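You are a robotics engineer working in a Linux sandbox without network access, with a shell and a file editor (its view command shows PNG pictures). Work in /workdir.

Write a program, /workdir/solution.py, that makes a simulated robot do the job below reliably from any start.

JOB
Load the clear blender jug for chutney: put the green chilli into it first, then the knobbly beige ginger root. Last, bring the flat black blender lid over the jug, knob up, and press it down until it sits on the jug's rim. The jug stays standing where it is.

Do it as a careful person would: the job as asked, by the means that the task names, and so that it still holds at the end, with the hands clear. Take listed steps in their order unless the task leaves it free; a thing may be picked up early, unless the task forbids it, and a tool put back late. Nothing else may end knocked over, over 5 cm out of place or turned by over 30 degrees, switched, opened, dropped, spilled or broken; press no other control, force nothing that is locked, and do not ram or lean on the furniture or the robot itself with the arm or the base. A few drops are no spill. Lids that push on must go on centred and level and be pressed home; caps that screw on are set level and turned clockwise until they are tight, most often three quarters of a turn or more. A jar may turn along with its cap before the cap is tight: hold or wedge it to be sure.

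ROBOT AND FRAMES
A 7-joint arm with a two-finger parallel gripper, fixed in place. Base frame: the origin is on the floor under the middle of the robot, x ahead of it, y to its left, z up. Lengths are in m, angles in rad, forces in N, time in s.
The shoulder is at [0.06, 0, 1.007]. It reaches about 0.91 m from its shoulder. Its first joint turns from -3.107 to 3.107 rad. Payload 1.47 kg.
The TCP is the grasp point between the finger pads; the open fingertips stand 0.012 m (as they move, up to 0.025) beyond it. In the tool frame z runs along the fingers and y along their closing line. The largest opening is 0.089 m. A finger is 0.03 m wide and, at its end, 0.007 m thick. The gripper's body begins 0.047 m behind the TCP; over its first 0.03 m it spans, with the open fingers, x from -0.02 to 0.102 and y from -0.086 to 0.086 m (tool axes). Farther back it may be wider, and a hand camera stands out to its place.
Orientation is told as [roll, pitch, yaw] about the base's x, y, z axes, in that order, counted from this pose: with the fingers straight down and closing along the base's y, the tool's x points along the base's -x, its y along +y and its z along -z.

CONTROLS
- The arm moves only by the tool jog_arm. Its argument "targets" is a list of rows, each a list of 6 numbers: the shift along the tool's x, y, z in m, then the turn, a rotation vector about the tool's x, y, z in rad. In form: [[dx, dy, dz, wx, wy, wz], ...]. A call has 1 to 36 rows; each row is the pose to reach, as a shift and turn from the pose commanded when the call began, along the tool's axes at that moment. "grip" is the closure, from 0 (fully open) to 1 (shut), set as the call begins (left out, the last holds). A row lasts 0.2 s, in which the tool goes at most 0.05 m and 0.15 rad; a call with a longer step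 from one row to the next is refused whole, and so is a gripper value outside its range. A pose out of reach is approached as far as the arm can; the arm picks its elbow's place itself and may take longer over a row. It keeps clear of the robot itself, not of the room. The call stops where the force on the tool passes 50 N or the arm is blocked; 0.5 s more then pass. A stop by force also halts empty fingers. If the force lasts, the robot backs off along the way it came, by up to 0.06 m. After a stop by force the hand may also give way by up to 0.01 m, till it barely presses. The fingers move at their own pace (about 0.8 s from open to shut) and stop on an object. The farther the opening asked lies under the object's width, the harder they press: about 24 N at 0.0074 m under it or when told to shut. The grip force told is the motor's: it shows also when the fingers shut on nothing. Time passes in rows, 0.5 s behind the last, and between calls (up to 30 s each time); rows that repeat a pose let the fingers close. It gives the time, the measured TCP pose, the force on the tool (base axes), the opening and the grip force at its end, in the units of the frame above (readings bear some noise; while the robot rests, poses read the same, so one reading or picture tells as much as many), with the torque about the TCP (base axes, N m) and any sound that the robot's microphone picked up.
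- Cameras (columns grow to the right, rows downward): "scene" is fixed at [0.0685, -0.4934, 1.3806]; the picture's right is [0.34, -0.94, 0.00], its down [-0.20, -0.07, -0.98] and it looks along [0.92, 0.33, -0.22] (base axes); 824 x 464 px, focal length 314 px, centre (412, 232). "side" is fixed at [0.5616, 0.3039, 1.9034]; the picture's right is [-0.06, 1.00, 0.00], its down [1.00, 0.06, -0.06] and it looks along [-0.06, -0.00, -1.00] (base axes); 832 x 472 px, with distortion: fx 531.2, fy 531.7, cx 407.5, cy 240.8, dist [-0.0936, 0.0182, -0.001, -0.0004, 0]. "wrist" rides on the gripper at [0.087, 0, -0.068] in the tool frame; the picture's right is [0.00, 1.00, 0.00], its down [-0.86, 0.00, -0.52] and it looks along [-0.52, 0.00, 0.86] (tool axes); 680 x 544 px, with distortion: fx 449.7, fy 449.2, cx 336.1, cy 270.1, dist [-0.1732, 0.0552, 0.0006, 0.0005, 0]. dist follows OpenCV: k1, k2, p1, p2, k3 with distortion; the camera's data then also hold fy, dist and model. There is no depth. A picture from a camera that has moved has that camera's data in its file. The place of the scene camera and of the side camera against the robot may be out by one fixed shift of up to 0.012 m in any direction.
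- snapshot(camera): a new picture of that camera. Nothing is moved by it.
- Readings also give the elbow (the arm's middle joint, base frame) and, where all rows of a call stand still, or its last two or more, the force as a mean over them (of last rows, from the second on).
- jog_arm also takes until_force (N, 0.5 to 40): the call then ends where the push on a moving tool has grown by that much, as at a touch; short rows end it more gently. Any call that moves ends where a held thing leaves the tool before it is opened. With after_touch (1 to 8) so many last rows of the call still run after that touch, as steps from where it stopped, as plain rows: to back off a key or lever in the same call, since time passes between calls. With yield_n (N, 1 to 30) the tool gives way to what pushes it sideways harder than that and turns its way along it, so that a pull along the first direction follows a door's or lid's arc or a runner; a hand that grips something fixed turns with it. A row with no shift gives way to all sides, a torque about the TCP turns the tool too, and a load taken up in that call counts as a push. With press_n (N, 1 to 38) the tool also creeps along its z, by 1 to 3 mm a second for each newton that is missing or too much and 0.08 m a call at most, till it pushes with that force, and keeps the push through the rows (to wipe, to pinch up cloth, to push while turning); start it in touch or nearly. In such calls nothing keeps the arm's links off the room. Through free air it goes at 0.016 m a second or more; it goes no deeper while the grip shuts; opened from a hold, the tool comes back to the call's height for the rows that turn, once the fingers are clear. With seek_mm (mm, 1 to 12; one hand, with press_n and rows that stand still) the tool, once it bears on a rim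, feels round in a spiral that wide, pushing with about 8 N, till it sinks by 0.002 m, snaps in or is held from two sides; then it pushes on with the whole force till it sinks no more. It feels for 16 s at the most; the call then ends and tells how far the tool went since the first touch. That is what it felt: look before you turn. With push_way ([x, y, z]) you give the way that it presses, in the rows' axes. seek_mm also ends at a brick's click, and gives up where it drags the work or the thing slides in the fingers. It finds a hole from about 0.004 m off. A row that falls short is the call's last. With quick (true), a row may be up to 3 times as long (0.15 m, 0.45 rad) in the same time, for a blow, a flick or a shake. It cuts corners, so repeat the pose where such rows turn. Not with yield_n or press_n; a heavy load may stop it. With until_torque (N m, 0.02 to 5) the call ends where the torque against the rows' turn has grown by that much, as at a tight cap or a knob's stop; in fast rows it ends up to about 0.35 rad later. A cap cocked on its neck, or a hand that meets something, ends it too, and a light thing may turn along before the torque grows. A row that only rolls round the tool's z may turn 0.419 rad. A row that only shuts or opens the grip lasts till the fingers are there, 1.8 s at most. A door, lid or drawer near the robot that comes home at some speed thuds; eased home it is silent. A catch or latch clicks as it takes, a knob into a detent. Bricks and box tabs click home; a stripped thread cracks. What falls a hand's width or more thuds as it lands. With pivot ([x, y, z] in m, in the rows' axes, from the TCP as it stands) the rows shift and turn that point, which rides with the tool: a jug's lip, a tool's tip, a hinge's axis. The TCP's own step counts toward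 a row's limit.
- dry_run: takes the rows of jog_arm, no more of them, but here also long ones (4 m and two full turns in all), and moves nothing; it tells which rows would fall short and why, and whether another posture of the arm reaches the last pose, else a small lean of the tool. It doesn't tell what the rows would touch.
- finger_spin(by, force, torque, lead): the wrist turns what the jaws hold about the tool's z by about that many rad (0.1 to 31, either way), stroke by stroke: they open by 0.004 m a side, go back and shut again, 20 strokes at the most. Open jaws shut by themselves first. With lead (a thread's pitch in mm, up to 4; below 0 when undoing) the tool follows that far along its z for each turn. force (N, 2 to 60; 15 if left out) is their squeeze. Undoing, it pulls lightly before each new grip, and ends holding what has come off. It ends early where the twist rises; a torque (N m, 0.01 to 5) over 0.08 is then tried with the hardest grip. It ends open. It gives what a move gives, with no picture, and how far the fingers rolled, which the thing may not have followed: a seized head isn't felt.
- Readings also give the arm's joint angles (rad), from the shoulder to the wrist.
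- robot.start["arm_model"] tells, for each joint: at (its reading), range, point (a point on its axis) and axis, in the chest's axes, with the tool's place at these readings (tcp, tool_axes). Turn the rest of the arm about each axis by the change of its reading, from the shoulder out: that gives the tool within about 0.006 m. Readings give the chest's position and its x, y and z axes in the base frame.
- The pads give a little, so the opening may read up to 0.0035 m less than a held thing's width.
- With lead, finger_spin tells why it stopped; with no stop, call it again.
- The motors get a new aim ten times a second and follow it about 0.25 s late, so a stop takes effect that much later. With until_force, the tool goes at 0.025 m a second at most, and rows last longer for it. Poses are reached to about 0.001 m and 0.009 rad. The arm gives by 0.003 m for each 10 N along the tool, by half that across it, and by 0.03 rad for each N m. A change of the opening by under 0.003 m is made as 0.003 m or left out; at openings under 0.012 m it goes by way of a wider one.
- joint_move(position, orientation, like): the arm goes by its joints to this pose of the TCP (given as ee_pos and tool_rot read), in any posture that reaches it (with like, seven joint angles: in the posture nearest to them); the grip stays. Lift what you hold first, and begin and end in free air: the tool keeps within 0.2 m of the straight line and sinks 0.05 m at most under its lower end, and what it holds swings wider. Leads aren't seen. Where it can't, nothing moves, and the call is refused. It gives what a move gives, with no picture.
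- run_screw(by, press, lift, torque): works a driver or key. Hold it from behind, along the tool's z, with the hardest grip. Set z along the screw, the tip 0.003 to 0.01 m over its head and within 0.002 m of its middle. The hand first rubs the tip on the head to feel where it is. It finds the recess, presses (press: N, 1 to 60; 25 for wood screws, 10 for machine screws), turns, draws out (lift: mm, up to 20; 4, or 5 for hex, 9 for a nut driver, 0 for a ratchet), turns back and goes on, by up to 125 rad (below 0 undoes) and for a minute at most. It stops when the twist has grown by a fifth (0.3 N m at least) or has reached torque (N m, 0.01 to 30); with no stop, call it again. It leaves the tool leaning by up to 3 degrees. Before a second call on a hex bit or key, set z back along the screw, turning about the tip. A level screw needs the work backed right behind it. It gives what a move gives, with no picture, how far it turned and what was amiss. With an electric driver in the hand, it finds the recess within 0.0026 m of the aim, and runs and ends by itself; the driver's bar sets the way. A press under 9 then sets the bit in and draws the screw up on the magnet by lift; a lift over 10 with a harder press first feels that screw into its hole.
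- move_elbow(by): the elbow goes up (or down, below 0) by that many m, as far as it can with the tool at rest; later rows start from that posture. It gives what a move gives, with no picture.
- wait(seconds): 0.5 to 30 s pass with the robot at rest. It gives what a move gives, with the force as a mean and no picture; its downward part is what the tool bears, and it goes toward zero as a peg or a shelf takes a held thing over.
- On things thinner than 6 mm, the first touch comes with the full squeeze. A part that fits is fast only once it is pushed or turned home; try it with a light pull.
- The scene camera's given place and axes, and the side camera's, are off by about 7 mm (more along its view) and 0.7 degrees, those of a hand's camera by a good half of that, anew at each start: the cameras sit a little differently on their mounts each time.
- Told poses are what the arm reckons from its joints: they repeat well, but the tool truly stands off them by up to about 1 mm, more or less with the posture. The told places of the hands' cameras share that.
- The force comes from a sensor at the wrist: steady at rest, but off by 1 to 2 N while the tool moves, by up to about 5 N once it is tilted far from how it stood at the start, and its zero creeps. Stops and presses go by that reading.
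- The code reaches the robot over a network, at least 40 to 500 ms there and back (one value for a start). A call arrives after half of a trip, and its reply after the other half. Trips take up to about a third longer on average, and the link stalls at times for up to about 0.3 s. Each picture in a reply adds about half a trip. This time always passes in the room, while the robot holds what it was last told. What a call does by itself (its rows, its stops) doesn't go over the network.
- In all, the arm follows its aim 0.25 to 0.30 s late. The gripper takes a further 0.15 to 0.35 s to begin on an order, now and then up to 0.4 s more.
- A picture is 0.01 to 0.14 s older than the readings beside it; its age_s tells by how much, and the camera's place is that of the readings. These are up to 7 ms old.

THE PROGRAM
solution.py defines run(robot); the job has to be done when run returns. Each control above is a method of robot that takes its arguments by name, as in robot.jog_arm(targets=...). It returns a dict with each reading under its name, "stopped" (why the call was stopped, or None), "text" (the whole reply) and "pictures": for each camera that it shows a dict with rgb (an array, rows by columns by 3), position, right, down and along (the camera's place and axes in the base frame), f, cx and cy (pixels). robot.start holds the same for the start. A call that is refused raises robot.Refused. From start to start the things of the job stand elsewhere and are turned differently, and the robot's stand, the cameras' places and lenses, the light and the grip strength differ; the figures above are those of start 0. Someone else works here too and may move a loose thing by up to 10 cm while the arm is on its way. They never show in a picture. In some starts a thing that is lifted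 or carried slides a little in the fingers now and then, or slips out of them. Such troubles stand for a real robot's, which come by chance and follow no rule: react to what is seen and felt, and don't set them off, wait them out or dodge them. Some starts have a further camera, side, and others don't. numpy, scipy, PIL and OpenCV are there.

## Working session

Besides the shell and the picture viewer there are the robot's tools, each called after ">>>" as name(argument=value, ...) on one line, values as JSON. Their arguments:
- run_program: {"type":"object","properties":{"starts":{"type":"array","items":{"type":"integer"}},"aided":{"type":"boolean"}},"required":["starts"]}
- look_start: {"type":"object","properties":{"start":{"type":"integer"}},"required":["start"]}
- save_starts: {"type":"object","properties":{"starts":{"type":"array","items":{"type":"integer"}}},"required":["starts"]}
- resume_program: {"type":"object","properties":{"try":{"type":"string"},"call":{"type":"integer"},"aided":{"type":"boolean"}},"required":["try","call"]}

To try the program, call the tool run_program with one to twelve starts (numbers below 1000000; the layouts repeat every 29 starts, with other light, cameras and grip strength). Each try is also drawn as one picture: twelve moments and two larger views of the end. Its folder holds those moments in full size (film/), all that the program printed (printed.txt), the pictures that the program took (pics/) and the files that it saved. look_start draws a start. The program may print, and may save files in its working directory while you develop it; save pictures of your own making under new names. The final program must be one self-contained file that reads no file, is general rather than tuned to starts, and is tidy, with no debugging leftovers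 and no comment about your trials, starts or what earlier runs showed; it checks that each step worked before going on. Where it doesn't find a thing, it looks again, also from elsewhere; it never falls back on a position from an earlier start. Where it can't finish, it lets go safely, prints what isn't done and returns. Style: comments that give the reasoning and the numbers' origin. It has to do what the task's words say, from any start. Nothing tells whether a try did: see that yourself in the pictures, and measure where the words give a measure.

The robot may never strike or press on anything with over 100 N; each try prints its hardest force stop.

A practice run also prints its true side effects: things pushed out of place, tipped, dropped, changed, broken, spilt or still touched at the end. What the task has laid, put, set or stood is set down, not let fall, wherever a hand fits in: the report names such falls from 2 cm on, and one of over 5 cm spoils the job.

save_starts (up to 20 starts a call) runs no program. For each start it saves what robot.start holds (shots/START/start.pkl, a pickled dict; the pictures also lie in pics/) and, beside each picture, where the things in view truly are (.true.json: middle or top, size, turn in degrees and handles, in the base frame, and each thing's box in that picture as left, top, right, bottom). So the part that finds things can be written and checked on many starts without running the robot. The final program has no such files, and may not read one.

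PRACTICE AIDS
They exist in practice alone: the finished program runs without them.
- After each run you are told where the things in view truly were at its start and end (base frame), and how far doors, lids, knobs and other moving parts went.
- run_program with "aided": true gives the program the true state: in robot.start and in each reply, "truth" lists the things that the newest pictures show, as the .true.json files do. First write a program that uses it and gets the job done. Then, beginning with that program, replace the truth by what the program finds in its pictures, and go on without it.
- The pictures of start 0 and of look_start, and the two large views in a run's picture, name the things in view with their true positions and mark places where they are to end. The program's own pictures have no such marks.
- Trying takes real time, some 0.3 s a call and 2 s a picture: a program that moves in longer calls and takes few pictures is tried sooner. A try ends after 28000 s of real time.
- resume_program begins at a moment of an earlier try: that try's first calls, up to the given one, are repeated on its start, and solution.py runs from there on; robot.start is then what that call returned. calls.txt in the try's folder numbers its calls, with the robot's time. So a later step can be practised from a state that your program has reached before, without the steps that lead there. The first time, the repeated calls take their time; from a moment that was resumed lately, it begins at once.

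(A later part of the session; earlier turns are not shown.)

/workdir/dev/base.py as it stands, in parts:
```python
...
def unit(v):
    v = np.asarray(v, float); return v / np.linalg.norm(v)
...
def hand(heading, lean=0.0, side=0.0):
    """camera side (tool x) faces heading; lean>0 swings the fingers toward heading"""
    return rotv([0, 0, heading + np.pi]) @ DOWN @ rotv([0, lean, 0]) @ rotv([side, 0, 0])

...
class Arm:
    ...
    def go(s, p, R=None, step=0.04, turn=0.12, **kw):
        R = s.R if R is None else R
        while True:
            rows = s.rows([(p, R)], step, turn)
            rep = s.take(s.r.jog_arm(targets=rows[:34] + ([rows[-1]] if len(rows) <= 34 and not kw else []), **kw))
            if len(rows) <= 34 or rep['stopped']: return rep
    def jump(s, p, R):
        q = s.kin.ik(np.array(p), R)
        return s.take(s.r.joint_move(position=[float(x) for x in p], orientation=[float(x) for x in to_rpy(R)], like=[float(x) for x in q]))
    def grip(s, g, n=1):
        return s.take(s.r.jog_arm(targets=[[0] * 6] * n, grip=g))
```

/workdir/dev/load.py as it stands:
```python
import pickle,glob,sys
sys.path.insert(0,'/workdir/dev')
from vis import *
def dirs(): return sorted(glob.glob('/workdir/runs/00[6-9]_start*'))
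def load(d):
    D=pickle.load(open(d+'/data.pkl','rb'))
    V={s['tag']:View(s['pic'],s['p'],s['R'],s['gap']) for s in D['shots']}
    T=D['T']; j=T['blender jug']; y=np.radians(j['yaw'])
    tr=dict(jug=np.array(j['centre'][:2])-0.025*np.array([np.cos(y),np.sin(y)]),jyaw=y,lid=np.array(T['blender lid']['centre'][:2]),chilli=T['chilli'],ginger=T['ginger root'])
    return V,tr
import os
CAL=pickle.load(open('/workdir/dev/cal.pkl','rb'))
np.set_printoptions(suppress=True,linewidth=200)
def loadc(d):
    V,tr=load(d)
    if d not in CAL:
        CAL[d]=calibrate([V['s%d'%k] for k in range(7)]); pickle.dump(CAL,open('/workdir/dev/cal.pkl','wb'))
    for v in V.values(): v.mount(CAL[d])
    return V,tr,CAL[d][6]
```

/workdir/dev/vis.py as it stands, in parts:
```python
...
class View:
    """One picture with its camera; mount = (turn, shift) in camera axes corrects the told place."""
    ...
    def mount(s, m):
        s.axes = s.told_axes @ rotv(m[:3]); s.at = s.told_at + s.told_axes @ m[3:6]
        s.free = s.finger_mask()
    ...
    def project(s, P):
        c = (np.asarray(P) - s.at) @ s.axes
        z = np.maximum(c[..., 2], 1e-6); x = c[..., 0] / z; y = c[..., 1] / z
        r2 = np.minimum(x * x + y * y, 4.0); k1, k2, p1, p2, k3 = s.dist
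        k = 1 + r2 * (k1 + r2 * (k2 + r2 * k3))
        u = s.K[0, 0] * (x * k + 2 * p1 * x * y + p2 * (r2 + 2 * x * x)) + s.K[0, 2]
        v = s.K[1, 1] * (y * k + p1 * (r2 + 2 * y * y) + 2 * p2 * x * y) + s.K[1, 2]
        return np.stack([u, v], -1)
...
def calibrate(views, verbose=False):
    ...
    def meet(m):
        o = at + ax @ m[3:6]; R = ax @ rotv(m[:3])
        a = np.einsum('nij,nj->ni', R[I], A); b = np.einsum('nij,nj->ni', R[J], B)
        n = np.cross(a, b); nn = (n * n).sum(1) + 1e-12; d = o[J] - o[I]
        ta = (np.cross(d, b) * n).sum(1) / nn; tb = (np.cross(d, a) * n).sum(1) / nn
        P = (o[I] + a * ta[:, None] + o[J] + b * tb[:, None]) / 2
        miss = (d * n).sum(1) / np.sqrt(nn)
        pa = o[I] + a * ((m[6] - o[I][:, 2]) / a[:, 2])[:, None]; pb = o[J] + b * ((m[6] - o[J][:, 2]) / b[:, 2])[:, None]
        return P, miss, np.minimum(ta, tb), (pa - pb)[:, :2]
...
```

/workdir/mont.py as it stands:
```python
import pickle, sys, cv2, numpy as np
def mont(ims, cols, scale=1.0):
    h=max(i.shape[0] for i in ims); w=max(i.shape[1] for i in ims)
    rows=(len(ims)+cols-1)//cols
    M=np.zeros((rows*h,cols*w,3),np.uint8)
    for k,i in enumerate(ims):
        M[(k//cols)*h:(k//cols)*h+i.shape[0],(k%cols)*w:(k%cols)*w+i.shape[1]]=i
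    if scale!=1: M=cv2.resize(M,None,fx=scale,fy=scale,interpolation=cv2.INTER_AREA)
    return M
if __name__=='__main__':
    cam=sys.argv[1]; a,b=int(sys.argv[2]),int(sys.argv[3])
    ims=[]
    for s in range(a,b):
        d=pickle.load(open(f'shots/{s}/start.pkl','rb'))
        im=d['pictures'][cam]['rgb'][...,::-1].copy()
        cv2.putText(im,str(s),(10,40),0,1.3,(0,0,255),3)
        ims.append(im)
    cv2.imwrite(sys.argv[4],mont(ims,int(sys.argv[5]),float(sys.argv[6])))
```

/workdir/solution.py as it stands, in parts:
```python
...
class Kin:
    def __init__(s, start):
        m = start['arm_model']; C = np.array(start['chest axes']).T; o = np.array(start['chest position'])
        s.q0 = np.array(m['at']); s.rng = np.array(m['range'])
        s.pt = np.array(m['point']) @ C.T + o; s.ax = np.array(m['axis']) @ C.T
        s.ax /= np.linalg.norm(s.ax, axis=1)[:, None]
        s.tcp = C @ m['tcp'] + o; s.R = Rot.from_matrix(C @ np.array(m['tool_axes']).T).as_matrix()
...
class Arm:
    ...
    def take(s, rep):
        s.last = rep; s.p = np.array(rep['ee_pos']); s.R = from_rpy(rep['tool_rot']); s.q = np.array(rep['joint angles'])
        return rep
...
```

View /workdir/v/a.png

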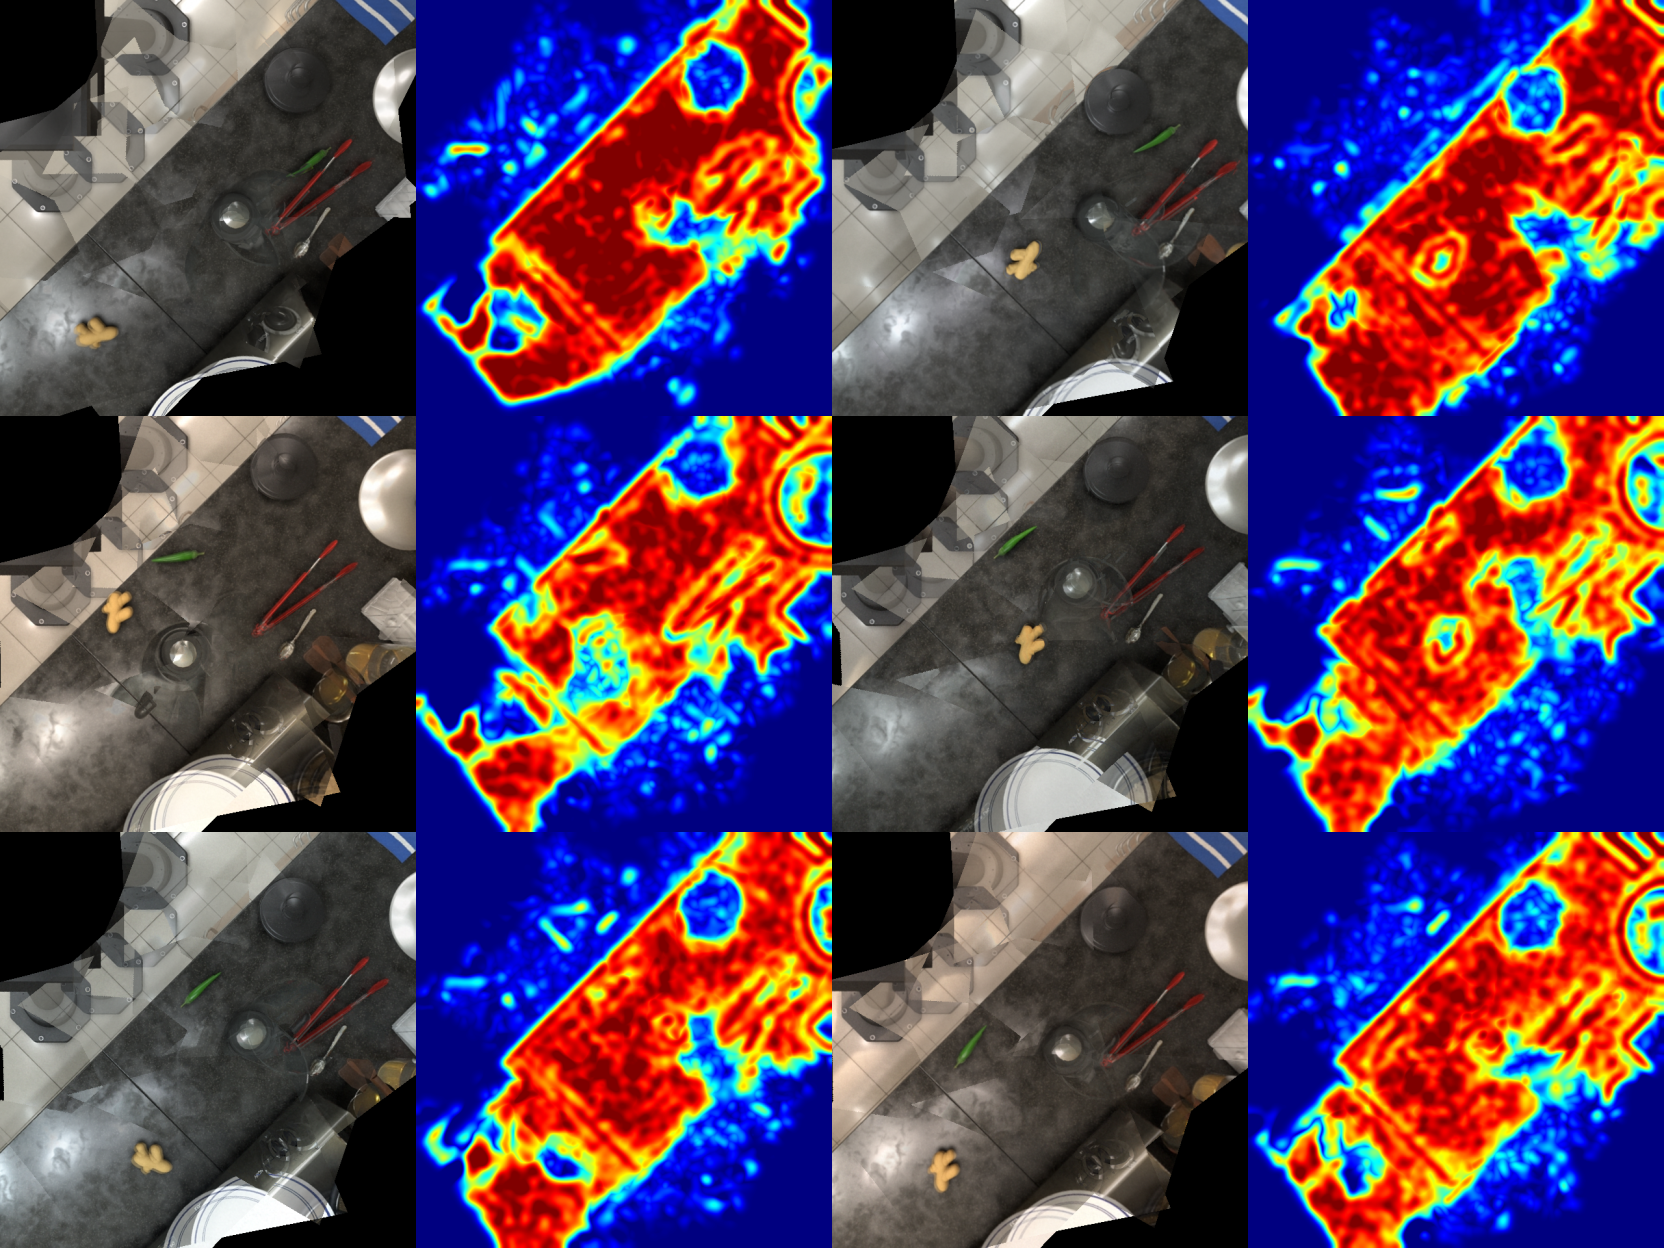

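```bash
cd /workdir; cat > dev/ex5.py <<'E'
def run(robot):
    a = Arm(robot); shots = []
    cam = robot.start['pictures']['scene']
    c = np.array(cam['position']); d = np.array(cam['along']); d[2] = 0; d = unit(d)
    p = c + 0.42 * d; p[2] = c[2] - 0.12
    h = np.arctan2(-d[1], -d[0])
    print(c, d, p)
    def snap(tag):
        shots.append(dict(tag=tag, pic=dict(robot.snapshot(camera='scene')['pictures']['scene']), p=a.p, R=a.R, gap=a.last['finger_gap']))
    a.jump(p, hand(h + np.pi, 0))
    for g in (0.0, 0.26, 0.6):
        a.grip(g); snap('front')
    a.go(p, hand(h + np.pi / 2, 0)); snap('side')
    pickle.dump(shots, open('data.pkl', 'wb'))
E
cat dev/base.py dev/ex5.py > solution.py
```

```text
(no output)
```

>>> run_program(starts=[2])

```text
start 2: the program crashed; ended at 0 s after 0 calls; force stops 0; side effects: none; picture: runs/008_start2/film.png
truly, at the start (base frame, m): chilli middle [0.565, 0.204, 0.81], turned -151.0 degrees; blender jug middle [0.563, 0.395, 0.903], turned -47.0 degrees; ginger root middle [0.3, 0.508, 0.814], turned -71.0 degrees; blender lid middle [0.713, 0.141, 0.819], turned -160.0 degrees
truly, at the end (base frame, m): chilli middle [0.565, 0.204, 0.81], turned -151.0 degrees; blender jug middle [0.563, 0.395, 0.903], turned -47.0 degrees; ginger root middle [0.3, 0.508, 0.814], turned -71.0 degrees; blender lid middle [0.713, 0.141, 0.819], turned -160.0 degrees
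[ 0.4077 -0.4826  1.3783] [0.40537154 0.91415202 0.        ] [ 0.57795605 -0.09865615  1.2583    ]
Traceback (most recent call last):
  File "solution.py", line 83, in run
    a.jump(p, hand(h + np.pi, 0))
    ~~~~~~^^^^^^^^^^^^^^^^^^^^^^^
  File "solution.py", line 71, in jump
    return s.take(s.r.joint_move(position=[float(x) for x in p], orientation=[float(x) for x in to_rpy(R)], like=[float(x) for x in q]))
                                                                                                                                    ^
TypeError: 'NoneType' object is not iterable
```

```bash
cd /workdir; mv runs/008_start2 runs/x008_start2; sed -i 's/    h = np.arctan2(-d\[1\], -d\[0\])/    p = np.array([0.47, -0.08, 1.2]); d = unit((p - c) * [1, 1, 0]); h = np.arctan2(-d[1], -d[0]); h = np.arctan2(d[1], d[0]) - np.pi/' dev/ex5.py; sed -i 's/hand(h + np.pi \/ 2, 0)/hand(h + np.pi \/ 2, 0)/' dev/ex5.py; cat dev/base.py dev/ex5.py > solution.py; sed -i "s#00\[6-9\]_start#00[6-7]_start#" dev/load.py
```

```text
(no output)
```

>>> run_program(starts=[2], aided=true)

```text
start 2: the program ran to its end; ended at 11 s after 9 calls; force stops 0; side effects: none; picture: runs/009_start2/film.png
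truly, at the start (base frame, m): chilli middle [0.565, 0.204, 0.81], turned -151.0 degrees; blender jug middle [0.563, 0.395, 0.903], turned -47.0 degrees; ginger root middle [0.3, 0.508, 0.814], turned -71.0 degrees; blender lid middle [0.713, 0.141, 0.819], turned -160.0 degrees
truly, at the end (base frame, m): chilli middle [0.565, 0.204, 0.81], turned -151.0 degrees; blender jug middle [0.563, 0.395, 0.903], turned -47.0 degrees; ginger root middle [0.3, 0.508, 0.814], turned -71.0 degrees; blender lid middle [0.713, 0.141, 0.819], turned -160.0 degrees
[ 0.4077 -0.4826  1.3783] [ 0.15292405  0.98823794 -0.        ] [ 0.47 -0.08  1.2 ]
```

```bash
cd /workdir/dev; cat > t7.py <<'E'
from load import *
sys.path.insert(0,'/workdir')
from mont import mont
ims=[]
for s in pickle.load(open('/workdir/runs/009_start2/data.pkl','rb')):
    v=View(s['pic']); k=1 if s['tag']=='front' else 0
    a,z=np.meshgrid(np.arange(-0.14,0.14,0.0006),np.arange(-0.32,0.05,0.0006))
    P=s['p']+a[...,None]*s['R'][:,k]+z[...,None]*s['R'][:,2]; uv=v.project(P).astype(np.float32)
    im=cv2.remap(v.rgb,uv[...,0],uv[...,1],cv2.INTER_CUBIC); im=(255*(im/255.)**0.6).astype(np.uint8)[...,::-1].copy()
    for rr in np.arange(-0.12,0.13,0.02): im[::4,int((rr+0.14)/0.0006)]=(0,255,255) if abs(rr)>0.001 else (0,0,255)
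    for zz in np.arange(-0.3,0.05,0.02):
        im[int((zz+0.32)/0.0006),::4]=(0,255,255) if abs(zz)>0.001 else (0,0,255); cv2.putText(im,'%d'%round(zz*1000),(0,int((zz+0.32)/0.0006)),0,0.4,(0,0,255))
    print(s['gap']); ims.append(im)
cv2.imwrite('/workdir/v/a.png',mont(ims,4))
E
python3 t7.py
```

```text
0.0888
0.0661
0.0361
0.0361
```

View /workdir/v/a.png

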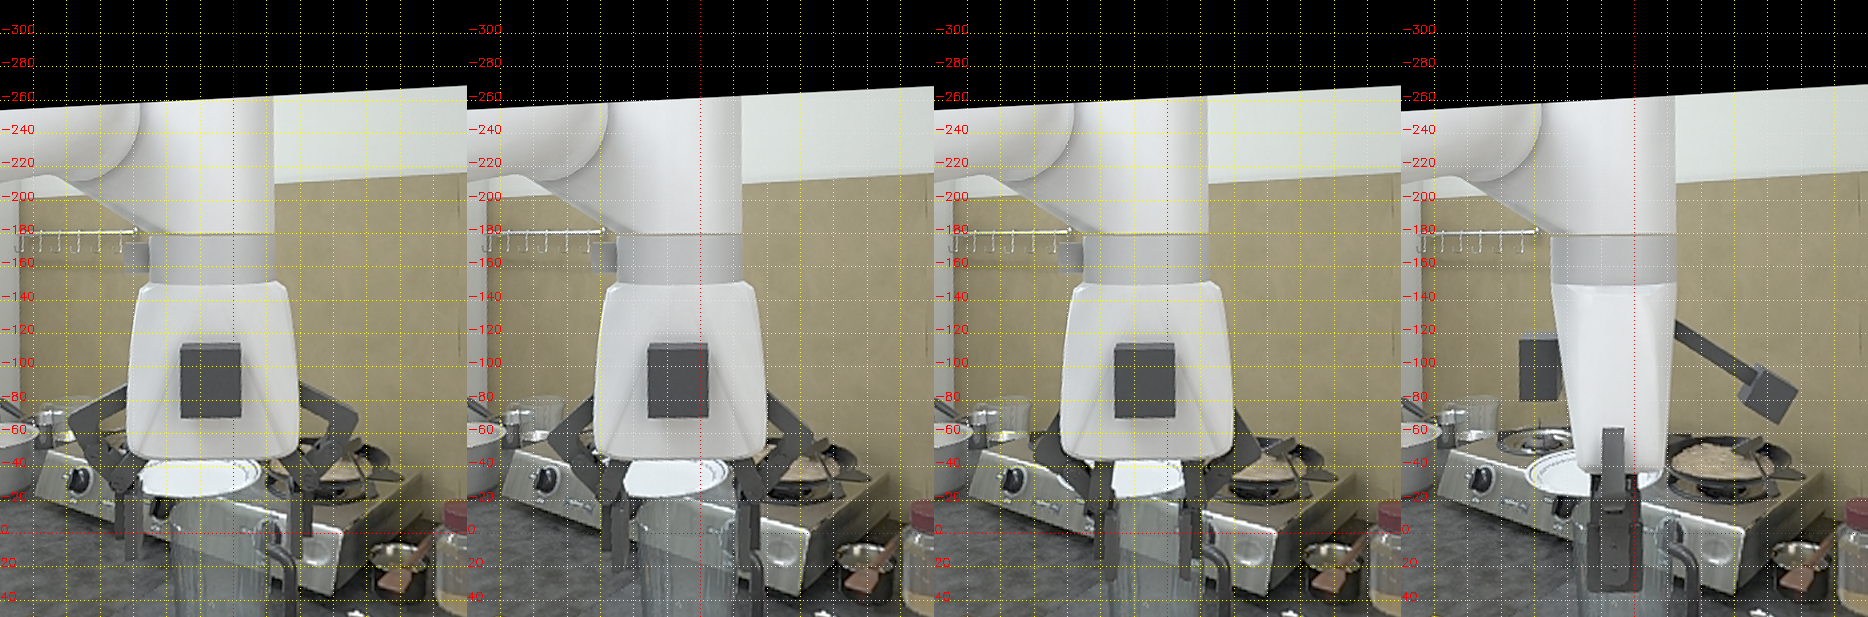

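```bash
cd /workdir; cat > dev/core.py <<'E'
"""Load the blender jug: the chilli goes in, then the ginger, then the lid is pressed on.

Everything is found with the wrist camera, the only one that can be brought close.  A survey
calibrates that camera and maps the worktop; every thing is looked at again right before the
hand acts on it, and every step is checked by finger gap, touch and picture.

A pose is [x, y, z, roll, lean, heading]: heading is the compass direction of the hand's camera
side, lean swings the fingers toward that side, roll swings them along their closing line.
"""
import itertools

import cv2
import numpy as np
from scipy import ndimage
from scipy.optimize import least_squares
from scipy.spatial.transform import Rotation

# ---- The things' shapes (m), measured in rectified wrist pictures -------------------------------
# Circles that show as edges: (radius, height over the thing's foot, weight in the match).
JUG_RINGS = ((0.0295, 0.028, 1.0),      # steel hub
             (0.047, 0.022, 0.7),       # black foot
             (0.059, 0.062, 0.5),       # where the bowl turns into the wall
             (0.0695, 0.205, 1.0),      # rim, outside
             (0.0665, 0.205, 0.5))      # rim, inside
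LID_RINGS = ((0.072, 0.0215, 1.0),      # edge
             (0.024, 0.035, 0.7))       # knob
JUG_HEIGHT = 0.205
JUG_WALL = ((0.022, 0.032, 0.062, 0.205), (0.047, 0.051, 0.059, 0.0695))    # heights, radii
# The handle's middle line as (distance from the jug's axis, height), and its tube's radius.
HANDLE = np.array([(0.072, 0.177), (0.098, 0.173), (0.109, 0.158), (0.109, 0.100),
                   (0.100, 0.088), (0.072, 0.072)])
HANDLE_TUBE = 0.0085
LID_RADIUS, LID_HEIGHT = 0.073, 0.039
LID_SHOULDER = 0.027        # the lid's top beside the knob, over its foot
LID_PLUG = 0.012            # how deep the plug under the lid sinks into the jug
KNOB = 0.050                # the knob's width between the pads
# Per food: thickness, area (m^2) and length seen from above, and how steeply it is held over the
# jug.  The chilli is as long as the jug is wide, so it would jam there if it went in level.
FOODS = {"chilli": dict(thick=0.019, area=15.5e-4, length=0.112, slope=0.75),
         "ginger": dict(thick=0.026, area=38.5e-4, length=0.097, slope=0.35)}

# ---- The hand (tool frame), from the robot's description and pictures of it ---------------------
FULL_GAP = 0.089
CAMERA = np.array([0.087, 0.0, -0.068])
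CAMERA_TILT = 0.544         # at this lean the camera looks straight down: atan(0.52 / 0.86)
FINGERS_DOWN = np.diag([-1.0, 1.0, -1.0])
UP = np.array([0.0, 0.0, 1.0])
TOUCH = 3.5                 # N; a moving tool's force reading is off by up to 2 N
PRESS = 15.0                # N; firm, yet its sideways part stays too small to shove the jug


class Setback(Exception):
    """A step went wrong in a way that looking again and retrying may mend."""


class GiveUp(Exception):
    """The job can't be finished."""


# ==== Geometry ===================================================================================

def wrap(angle):
    return (angle + np.pi) % (2 * np.pi) - np.pi


def compass(angle):
    return np.array([np.cos(angle), np.sin(angle), 0.0])


def axes_of(pose):
    """The tool's axes as columns; takes one pose or an array of them."""
    angles = np.asarray(pose)[..., 3:] + [0, 0, np.pi]
    return Rotation.from_euler("xyz", angles).as_matrix() @ FINGERS_DOWN


def moved(pose, shift):
    return np.r_[pose[:3] + shift, pose[3:]]


def steps(way, shift, turn):
    """Poses along straight legs through the given ones, at most so far apart."""
    out = []
    for a, b in zip(way, way[1:]):
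        n = max(np.linalg.norm((b - a)[:3]) / shift, np.abs((b - a)[3:]).sum() / turn, 1)
        out += list(np.linspace(a, b, int(np.ceil(n)) + 1)[1:])
    return np.array(out)


def tip_reach(gap):
    """How far the fingertips stand beyond the TCP: they ride on links of 0.055 m, which gives
    the described 0.012 m when open and 0.025 m at the most."""
    return np.sqrt(0.055 ** 2 - (gap / 2 - 0.009) ** 2) - 0.030


def hand_spheres(gap):
    """Spheres (x, y, z, radius) that fill the hand at this opening."""
    tip, half = tip_reach(gap), gap / 2
    rods = [((0.037, 0, -0.125, 0.006), (0.093, 0, -0.083, 0.006)),        # camera's stalk
            ((0.093, 0, -0.083, 0.021), (0.093, 0, -0.083, 0.021)),        # camera
            ((-0.040, 0, -0.090, 0.022), (-0.040, 0, -0.106, 0.022)),      # box opposite to it
            ((0, 0, -0.150, 0.046), (0, 0, -0.280, 0.046))]                # wrist
    for side in (-1, 1):
        for x in (-0.0115, 0, 0.0115):                                     # finger
            rods += [((x, side * (half + 0.0035), tip - 0.0035, 0.0035),
                      (x, side * (half + 0.0035), tip - 0.015, 0.0035)),
                     ((x * 0.8, side * (half + 0.006), tip - 0.020, 0.006),
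                      (x * 0.7, side * (half + 0.009), tip - 0.046, 0.009))]
        elbow = (0, side * (0.046 + 0.38 * gap), -0.024 - 0.51 * gap, 0.008)
        rods += [((0, side * (half + 0.012), tip - 0.046, 0.008), elbow),  # knuckles
                 (elbow, (0, side * 0.040, -0.085, 0.008))]
        for x, y in itertools.product((-1, 1), (0.013, 0.039)):            # body
            rods.append(((x * 0.012, side * y, -0.059, 0.013), (x * 0.023, side * y * 0.8, -0.140, 0.016)))
    out = []
    for a, b in np.array(rods, float):
        out += list(np.linspace(a, b, int(np.linalg.norm((b - a)[:3]) / a[3]) + 2))
    return np.array(out)


def handle_line(foot, angle, count=40):
    """Points along the middle of the jug's handle, for one direction of it or several."""
    run_ = np.r_[0, np.cumsum(np.linalg.norm(np.diff(HANDLE, axis=0), axis=1))]
    at = np.linspace(0, run_[-1], count)
    out, height = np.interp(at, run_, HANDLE[:, 0]), np.interp(at, run_, HANDLE[:, 1])
    angle = np.asarray(angle)[..., None]
    return foot + np.stack(np.broadcast_arrays(out * np.cos(angle), out * np.sin(angle), height), -1)


def circles(feet, normals, radius, height, count=120):
    """One circle of points about each foot, square to its normal: (feet, count, 3)."""
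    u = np.cross(normals, [0.6, 0.8, 0.0])
    u /= np.linalg.norm(u, axis=-1, keepdims=True)
    v = np.cross(normals, u)
    t = np.linspace(0, 2 * np.pi, count, endpoint=False)[:, None]
    return (feet + height * normals)[:, None] + radius * (np.cos(t) * u[:, None] + np.sin(t) * v[:, None])


def tilt_of(normal):
    return float(np.arccos(np.clip(normal[2], -1, 1)))


# ==== Pictures ===================================================================================

class View:
    """A wrist picture with its camera, and a mask of the pixels that the hand leaves free."""

    def __init__(self, picture, pose, gap, mount):
        self.rgb = np.ascontiguousarray(picture["rgb"])
        self.height, self.width = self.rgb.shape[:2]
        self.told_at = np.array(picture["position"], float)
        told = np.column_stack([picture["right"], picture["down"], picture["along"]])
        self.told_axes = Rotation.from_matrix(told).as_matrix()
        self.K = np.array([[picture["f"], 0, picture["cx"]],
                           [0, picture.get("fy", picture["f"]), picture["cy"]], [0, 0, 1]], float)
        self.dist = np.array(picture.get("dist", np.zeros(5)), float)
        self.pose, self.gap = pose, gap
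        # In log brightness, an edge on the black things counts as much as one on the floor.
        self.log = np.log(cv2.GaussianBlur(self.rgb.astype(np.float32).mean(2), (0, 0), 0.7) + 8)
        self.remount(mount)

    def remount(self, mount):
        """Correct the told place by the mount's error: a turn and a shift in the camera's axes."""
        self.axes = self.told_axes @ Rotation.from_rotvec(mount[:3]).as_matrix()
        self.at = self.told_at + self.told_axes @ mount[3:6]
        self.free = np.ones((self.height, self.width), bool)
        tip, tool = tip_reach(self.gap), axes_of(self.pose)
        for side in (-1, 1):
            # A finger and its knuckle as two boxes, 0.003 m larger than they are.
            for thick, end, back in ((0.015, tip + 0.003, -0.03), (0.043, tip - 0.038, -0.045)):
                box = itertools.product((-0.018, 0.018), side * (self.gap / 2 + np.array([-0.003, thick])),
                                        (end, back))
                self.hide(self.pose[:3] + np.array(list(box)) @ tool.T)

    def hide(self, points):
        """Mask out what the hull of these points covers."""
        mask = self.free.astype(np.uint8)
        cv2.fillConvexPoly(mask, cv2.convexHull(self.project(points).astype(np.int32)), 0)
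        self.free, self.fields = mask > 0, {}

    def project(self, points):
        local = (points - self.at) @ self.axes
        depth = np.maximum(local[..., 2], 1e-3)
        x, y = local[..., 0] / depth, local[..., 1] / depth
        k1, k2, p1, p2, k3 = self.dist
        r2 = np.minimum(x * x + y * y, 1.5)     # the lens model only holds within the picture
        k = 1 + r2 * (k1 + r2 * (k2 + r2 * k3))
        u = self.K[0, 0] * (x * k + 2 * p1 * x * y + p2 * (r2 + 2 * x * x)) + self.K[0, 2]
        v = self.K[1, 1] * (y * k + 2 * p2 * x * y + p1 * (r2 + 2 * y * y)) + self.K[1, 2]
        return np.clip(np.stack([u, v], -1), -5000, 5000).astype(np.float32)

    def rays(self, pixels):
        """The pixels' directions in the camera's axes."""
        flat = cv2.undistortPointsIter(np.array(pixels, float).reshape(-1, 1, 2), self.K, self.dist, None, None,
                                       (cv2.TERM_CRITERIA_COUNT, 20, 0)).reshape(-1, 2)
        return np.c_[flat, np.ones(len(flat))]

    def on_level(self, pixels, z):
        way = self.rays(pixels) @ self.axes.T
        return self.at + way * ((z - self.at[2]) / np.minimum(way[:, 2], -1e-6))[:, None]

    def read(self, mask, pixels):
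        """A mask's values at these pixels; False outside the picture."""
        u, v = np.rint(pixels[..., 0]).astype(int), np.rint(pixels[..., 1]).astype(int)
        inside = (u >= 2) & (v >= 2) & (u < self.width - 2) & (v < self.height - 2)
        return inside & mask[np.clip(v, 0, self.height - 1), np.clip(u, 0, self.width - 1)]

    def sees(self, pixels):
        return self.read(self.free, pixels)

    def plan(self, image, grid, z):
        """The image as a plan of the level z, and where that plan is valid."""
        pixels = self.project(np.dstack([grid, np.full(grid.shape[:2], z)]))
        return cv2.remap(image, pixels, None, cv2.INTER_LINEAR, borderMode=cv2.BORDER_REPLICATE), self.sees(pixels)

    def agreement(self, pixels, tangents, blur=0):
        """How well the picture's edges run along the tangents: 1 along, -1 across, 0 on average
        in noise.  Strength hardly counts, so the jug's faint rim weighs as much as its hub."""
        if blur not in self.fields:
            image = cv2.GaussianBlur(self.log, (0, 0), blur) if blur else self.log
            self.fields[blur] = np.dstack(edge_field(image, 0.012 / (1 + blur), self.free))
        field = cv2.remap(self.fields[blur], pixels, None, cv2.INTER_LINEAR)
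        x, y = tangents[..., 0], tangents[..., 1]
        return (field[..., 0] * (y * y - x * x) - 2 * field[..., 1] * x * y) / (x * x + y * y + 1e-12)


def edge_field(image, grain, valid):
    """Cosine and sine of twice the gradient's direction, fading out under the grain's level."""
    gx, gy = cv2.Sobel(image, cv2.CV_32F, 1, 0) / 8, cv2.Sobel(image, cv2.CV_32F, 0, 1) / 8
    scale = (valid / (gx * gx + gy * gy + grain ** 2)).astype(np.float32)
    return (gx * gx - gy * gy) * scale, 2 * gx * gy * scale


def plan_grid(centre, half, cell):
    line = np.arange(-half, half, cell)
    return np.dstack(np.meshgrid(centre[0] + line, centre[1] + line))


def calibrate(views):
    """The camera mount's error and the worktop's height, from features shared by the views.

    The told mount is off by about 4 mm and 0.4 degrees, and the lid has only 4 mm of play.  The
    right mount makes the rays to a feature meet, and most features lie on one level: the worktop.
    """
    sift = cv2.SIFT_create(3000, contrastThreshold=0.015)
    features = []
    for view in views:
        grey = (16 * np.sqrt(view.rgb.mean(2))).astype(np.uint8)       # lifts the dark speckle
        points, marks = sift.detectAndCompute(grey, view.free.astype(np.uint8))
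        features.append((view.rays([p.pt for p in points]), marks) if len(points) > 10 else None)
    pairs = []
    for (i, a), (j, b) in itertools.combinations([f for f in enumerate(features) if f[1]], 2):
        for best, second in cv2.BFMatcher().knnMatch(a[1], b[1], k=2):
            if best.distance < 0.8 * second.distance:
                pairs.append((i, j, a[0][best.queryIdx], b[0][best.trainIdx]))
    if len(pairs) < 200:
        raise Setback("the pictures share too few features")
    first, second, ray_a, ray_b = map(np.array, zip(*pairs))
    told_at, told_axes = np.array([v.told_at for v in views]), np.array([v.told_axes for v in views])

    def meet(x):
        """Per pair: height and range where the rays pass, by how much they miss each other, and
        how far apart they hit the level x[6]."""
        at, axes = told_at + told_axes @ x[3:6], told_axes @ Rotation.from_rotvec(x[:3]).as_matrix()
        a, b = np.einsum("nij,nj->ni", axes[first], ray_a), np.einsum("nij,nj->ni", axes[second], ray_b)
        base, across = at[second] - at[first], np.cross(a, b)
        size = np.linalg.norm(across, axis=1) + 1e-9
        reach = (np.cross(base, b) * across).sum(1) / size ** 2
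        hits = [at[k] + ray * ((x[6] - at[k, 2]) / ray[:, 2])[:, None] for k, ray in ((first, a), (second, b))]
        return at[first, 2] + reach * a[:, 2], reach, (base * across).sum(1) / size, (hits[0] - hits[1])[:, :2]

    x = np.zeros(7)
    heights, reach, miss, _ = meet(x)
    heights = heights[(abs(miss) < 0.015) & (reach > 0.15) & (reach < 0.9)]    # not floor, not hand
    if len(heights) < 100:
        raise Setback("no worktop shows in the pictures")
    x[6] = heights[np.argmax([(abs(heights - z) < 0.008).sum() for z in heights])]
    for tolerance in (0.015, 0.006, 0.003, 0.002):
        _, reach, miss, apart = meet(x)
        level = np.linalg.norm(apart, axis=1) < tolerance
        other = ~level & (abs(miss) < tolerance) & (reach > 0.15) & (reach < 1.6)

        def errors(y):
            # Each in units of its spread: half a pixel, one pixel, and the mount's described error.
            _, _, missed, split = meet(y)
            return np.r_[split[level].ravel() / 0.0007, missed[other] / (0.002 * reach[other]),
                         y[:3] / 0.005, y[3:6] / 0.003]

        x = least_squares(errors, x, loss="soft_l1", x_scale=0.005).x
    if level.sum() < 60:
        raise Setback("the camera's calibration doesn't settle")
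    return x[:6], x[6]


def bare_worktop(views, top, centre):
    """Places where the worktop's speckle is the same in two views, so nothing tall stands there."""
    grid, speckle = plan_grid(centre, 0.7, 0.0015), []
    for view in views:
        plan, valid = view.plan(view.log, grid, top)
        fine = cv2.GaussianBlur(plan, (0, 0), 0.7) - cv2.GaussianBlur(plan, (0, 0), 3)
        speckle.append(fine / np.sqrt(cv2.GaussianBlur(fine * fine, (0, 0), 4) + 0.004 ** 2) * valid)
    alike = np.zeros(grid.shape[:2], np.float32)
    for a, b in itertools.combinations(speckle, 2):
        alike = np.maximum(alike, cv2.GaussianBlur(a * b, (0, 0), 7))
    # Bare worktop correlates by about 0.8, anything else by under 0.4.
    return grid[ndimage.binary_opening(alike > 0.5, iterations=6)]


def ring_match(views, rings, feet, normals=None, blur=0):
    """For each foot: the summed edge agreement along the rings, and how many views' worth of them
    was visible."""
    feet = np.atleast_2d(feet)
    normals = np.broadcast_to(UP if normals is None else normals, feet.shape)
    total, seen, whole = np.zeros(len(feet)), np.zeros(len(feet)), sum(ring[2] for ring in rings)
    for (radius, height, weight), view in itertools.product(rings, views):
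        pixels = view.project(circles(feet, normals, radius, height))
        tangents = np.roll(pixels, -1, 1) - np.roll(pixels, 1, 1)
        total += weight / whole * view.agreement(pixels, tangents, blur).mean(1)
        seen += weight / whole * view.sees(pixels).mean(1)
    return total, seen


def ring_refine(views, rings, foot):
    """The best foot within 4 mm on the same level, its match (0.6 to 0.8 for the thing itself,
    under 0.35 for anything else) and the share of the rings seen."""
    feet = foot + np.mgrid[-10:11, -10:11, 0:1].reshape(3, -1).T * 0.0004
    total, seen = ring_match(views, rings, feet)
    weight, best = np.maximum(total - 0.75 * total.max(), 0) + 1e-12, total.argmax()
    # The added 0.1 keeps a scrap of a ring from passing for the whole thing.
    return weight @ feet / weight.sum(), total[best] / (seen[best] + 0.1), seen[best]


def ring_search(views, rings, centre, half):
    """The foot of the upright thing with these rings on the centre's level, or None."""
    cell = 0.0015                               # about a pixel from the survey's height
    grid = plan_grid(centre, half + 0.075, cell)
    total, seen = np.zeros((2,) + grid.shape[:2], np.float32)
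    for radius, height, weight in rings:
        size = int(radius / cell) + 2
        y, x = np.mgrid[-size:size + 1, -size:size + 1].astype(np.float32)
        square = x * x + y * y + 1e-6
        ring = np.exp(-0.5 * ((np.sqrt(square) - radius / cell) / 0.6) ** 2)
        ring *= weight / sum(r[2] for r in rings) / ring.sum()
        sums = np.zeros((3,) + grid.shape[:2], np.float32)
        for view in views:
            plan, valid = view.plan(view.log, grid, centre[2] + height)
            sums += np.array([*edge_field(plan, 0.015, valid), valid], np.float32)
        parts = [cv2.filter2D(part, -1, ring * kernel, borderType=cv2.BORDER_CONSTANT)
                 for part, kernel in zip(sums, ((x * x - y * y) / square, 2 * x * y / square, 1))]
        total, seen = total + parts[0] + parts[1], seen + parts[2]
    score, found = total / (seen + 0.5), []
    for _ in range(3):
        row, column = np.unravel_index(score.argmax(), score.shape)
        foot, match, share = ring_refine(views, rings, np.r_[grid[row, column], centre[2]])
        if match > 0.42:
            found.append((match * share / (share + 0.5), foot))
        cv2.circle(score, (int(column), int(row)), 12, -1, -1)
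    return max(found, key=lambda f: f[0])[1] if found else None


def handle_direction(views, foot):
    """The compass direction in which both flanks of the handle's tube show best."""
    angles = np.radians(np.arange(0, 360, 2.0))
    line = handle_line(foot, angles)
    along = np.gradient(line, axis=1)
    total, seen = 0, 0
    for view, side in itertools.product(views, (-1, 1)):
        across = np.cross(along, line - view.at)
        flank = line + side * HANDLE_TUBE * across / np.linalg.norm(across, axis=-1, keepdims=True)
        pixels = view.project(flank)
        total = total + view.agreement(pixels, view.project(flank + along) - pixels).mean(1)
        seen = seen + view.sees(pixels).mean(1)
    return angles[np.argmax(total / (seen + 1))]


def fit_lid(views, foot, normal, shift, tilt):
    """The lid's foot, normal and match near a guess that may be off by so much shift and tilt.

    A random search that narrows in on the best matches, first in blurred pictures, where an edge
    draws from farther off.
    """
    random = np.random.default_rng(0)
    u = np.cross(normal, [0.6, 0.8, 0.0])
    u /= np.linalg.norm(u)
    sideways = np.array([u, np.cross(normal, u)])
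    # The lid is varied about the middle of its edge, so that shift and tilt hardly mix.
    edge = LID_RINGS[0][1]

    def lids(x):
        normals = normal + x[:, 3:] @ sideways
        normals /= np.linalg.norm(normals, axis=1, keepdims=True)
        return foot + edge * (normal - normals) + x[:, :3], normals

    spread = np.array([shift] * 3 + [tilt] * 2) / 2
    mean, cover = np.zeros(5), np.diag(spread ** 2)
    for blur in (4, 4, 4, 2, 2, 2, 0, 0, 0, 0, 0):
        x = random.multivariate_normal(mean, cover, 1500)
        total, seen = ring_match(views, LID_RINGS, *lids(x), blur)
        best = x[np.argsort(-total / (seen + 0.1))[:40]]
        mean, cover = best.mean(0), 2.5 * np.cov(best.T) + np.diag((spread / 200) ** 2)
    feet, normals = lids(mean[None])
    total, seen = ring_match(views, LID_RINGS, feet, normals)
    return feet[0], normals[0], total[0] / (seen[0] + 0.1)


def worktop_colour(views):
    """The colour of the dark grey that fills most of the pictures; it shows the colour cast."""
    pixels = np.vstack([v.rgb[::4, ::4][v.free[::4, ::4]] for v in views]).astype(np.float32)
    dark = pixels[pixels.mean(1) < np.percentile(pixels.mean(1), 60)]
    return np.median(dark, axis=0) + 1


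def food_mask(view, name, grey):
    """Pixels of the food's colour.  Without the cast, red : green : blue is about 0.5 : 1 : 0.37
    on the chilli and 1.2 : 1 : 0.64 on the ginger; the bounds lie halfway to grey and to wood."""
    red, green, blue = cv2.split(cv2.GaussianBlur(view.rgb, (0, 0), 0.8) / (grey / grey.mean()) + 2)
    if name == "chilli":
        return (green > 1.18 * red) & (green > 1.3 * blue) & (green > 22)
    return (red > 1.38 * blue) & (green > 1.22 * blue) & (red > 1.04 * green) & (red < 1.42 * green) & (red > 60)


def food_blobs(view, name, grey):
    """The outlines, in pixels, of the patches that have the food's colour."""
    mask = (food_mask(view, name, grey) & view.free).astype(np.uint8)
    mask = cv2.morphologyEx(mask, cv2.MORPH_CLOSE, np.ones((3, 3), np.uint8))
    blobs = []
    for outline in cv2.findContours(mask, cv2.RETR_EXTERNAL, cv2.CHAIN_APPROX_NONE)[0]:
        if cv2.contourArea(outline) < 150:
            continue
        inside = cv2.drawContours(np.zeros_like(mask), [outline], 0, 1, -1) > 0
        # The ginger is twice as bright as the worktop or more; oil has its hue but is dark.
        if name == "chilli" or np.median(view.rgb[inside, 0]) > 1.9 * grey[0]:
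            blobs.append(outline[:, 0].astype(float))
    return blobs


class Food:
    """A food's outline on the level of its middle, from its outline in a view."""

    def __init__(self, name, view, pixels, z):
        self.name, self.view, self.pixels = name, view, pixels
        self.outline = view.on_level(pixels, z)
        moments = cv2.moments((self.outline[:, :2] * 1000).astype(np.float32))
        self.area = max(moments["m00"], 1e-6) / 1e6
        self.middle = np.array([moments["m10"] / self.area / 1e9, moments["m01"] / self.area / 1e9, z])
        self.angle = 0.5 * np.arctan2(2 * moments["mu11"], moments["mu20"] - moments["mu02"])
        self.length = np.ptp(self.outline @ compass(self.angle))
        self.whole = all(view.sees(pixels + step).all() for step in itertools.product((-3, 3), repeat=2))

    def likeness(self):
        """1 at the food's own size, 0.6 at a quarter more or less area or a sixth in length."""
        own = FOODS[self.name]
        off = np.log(self.area / own["area"]) / 0.25, np.log(self.length / own["length"] + 1e-6) / 0.17
        return np.exp(-0.5 * np.square(off).sum())

    def core(self):
        """Points at least 2 mm inside the outline: they show the food's colour from any side."""
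        polygon = (self.outline[:, :2] * 1000).astype(np.float32)
        grid = plan_grid(self.middle, 0.07, 0.003).reshape(-1, 2)
        grid = grid[[cv2.pointPolygonTest(polygon, tuple(1000 * p), True) > 2 for p in grid]]
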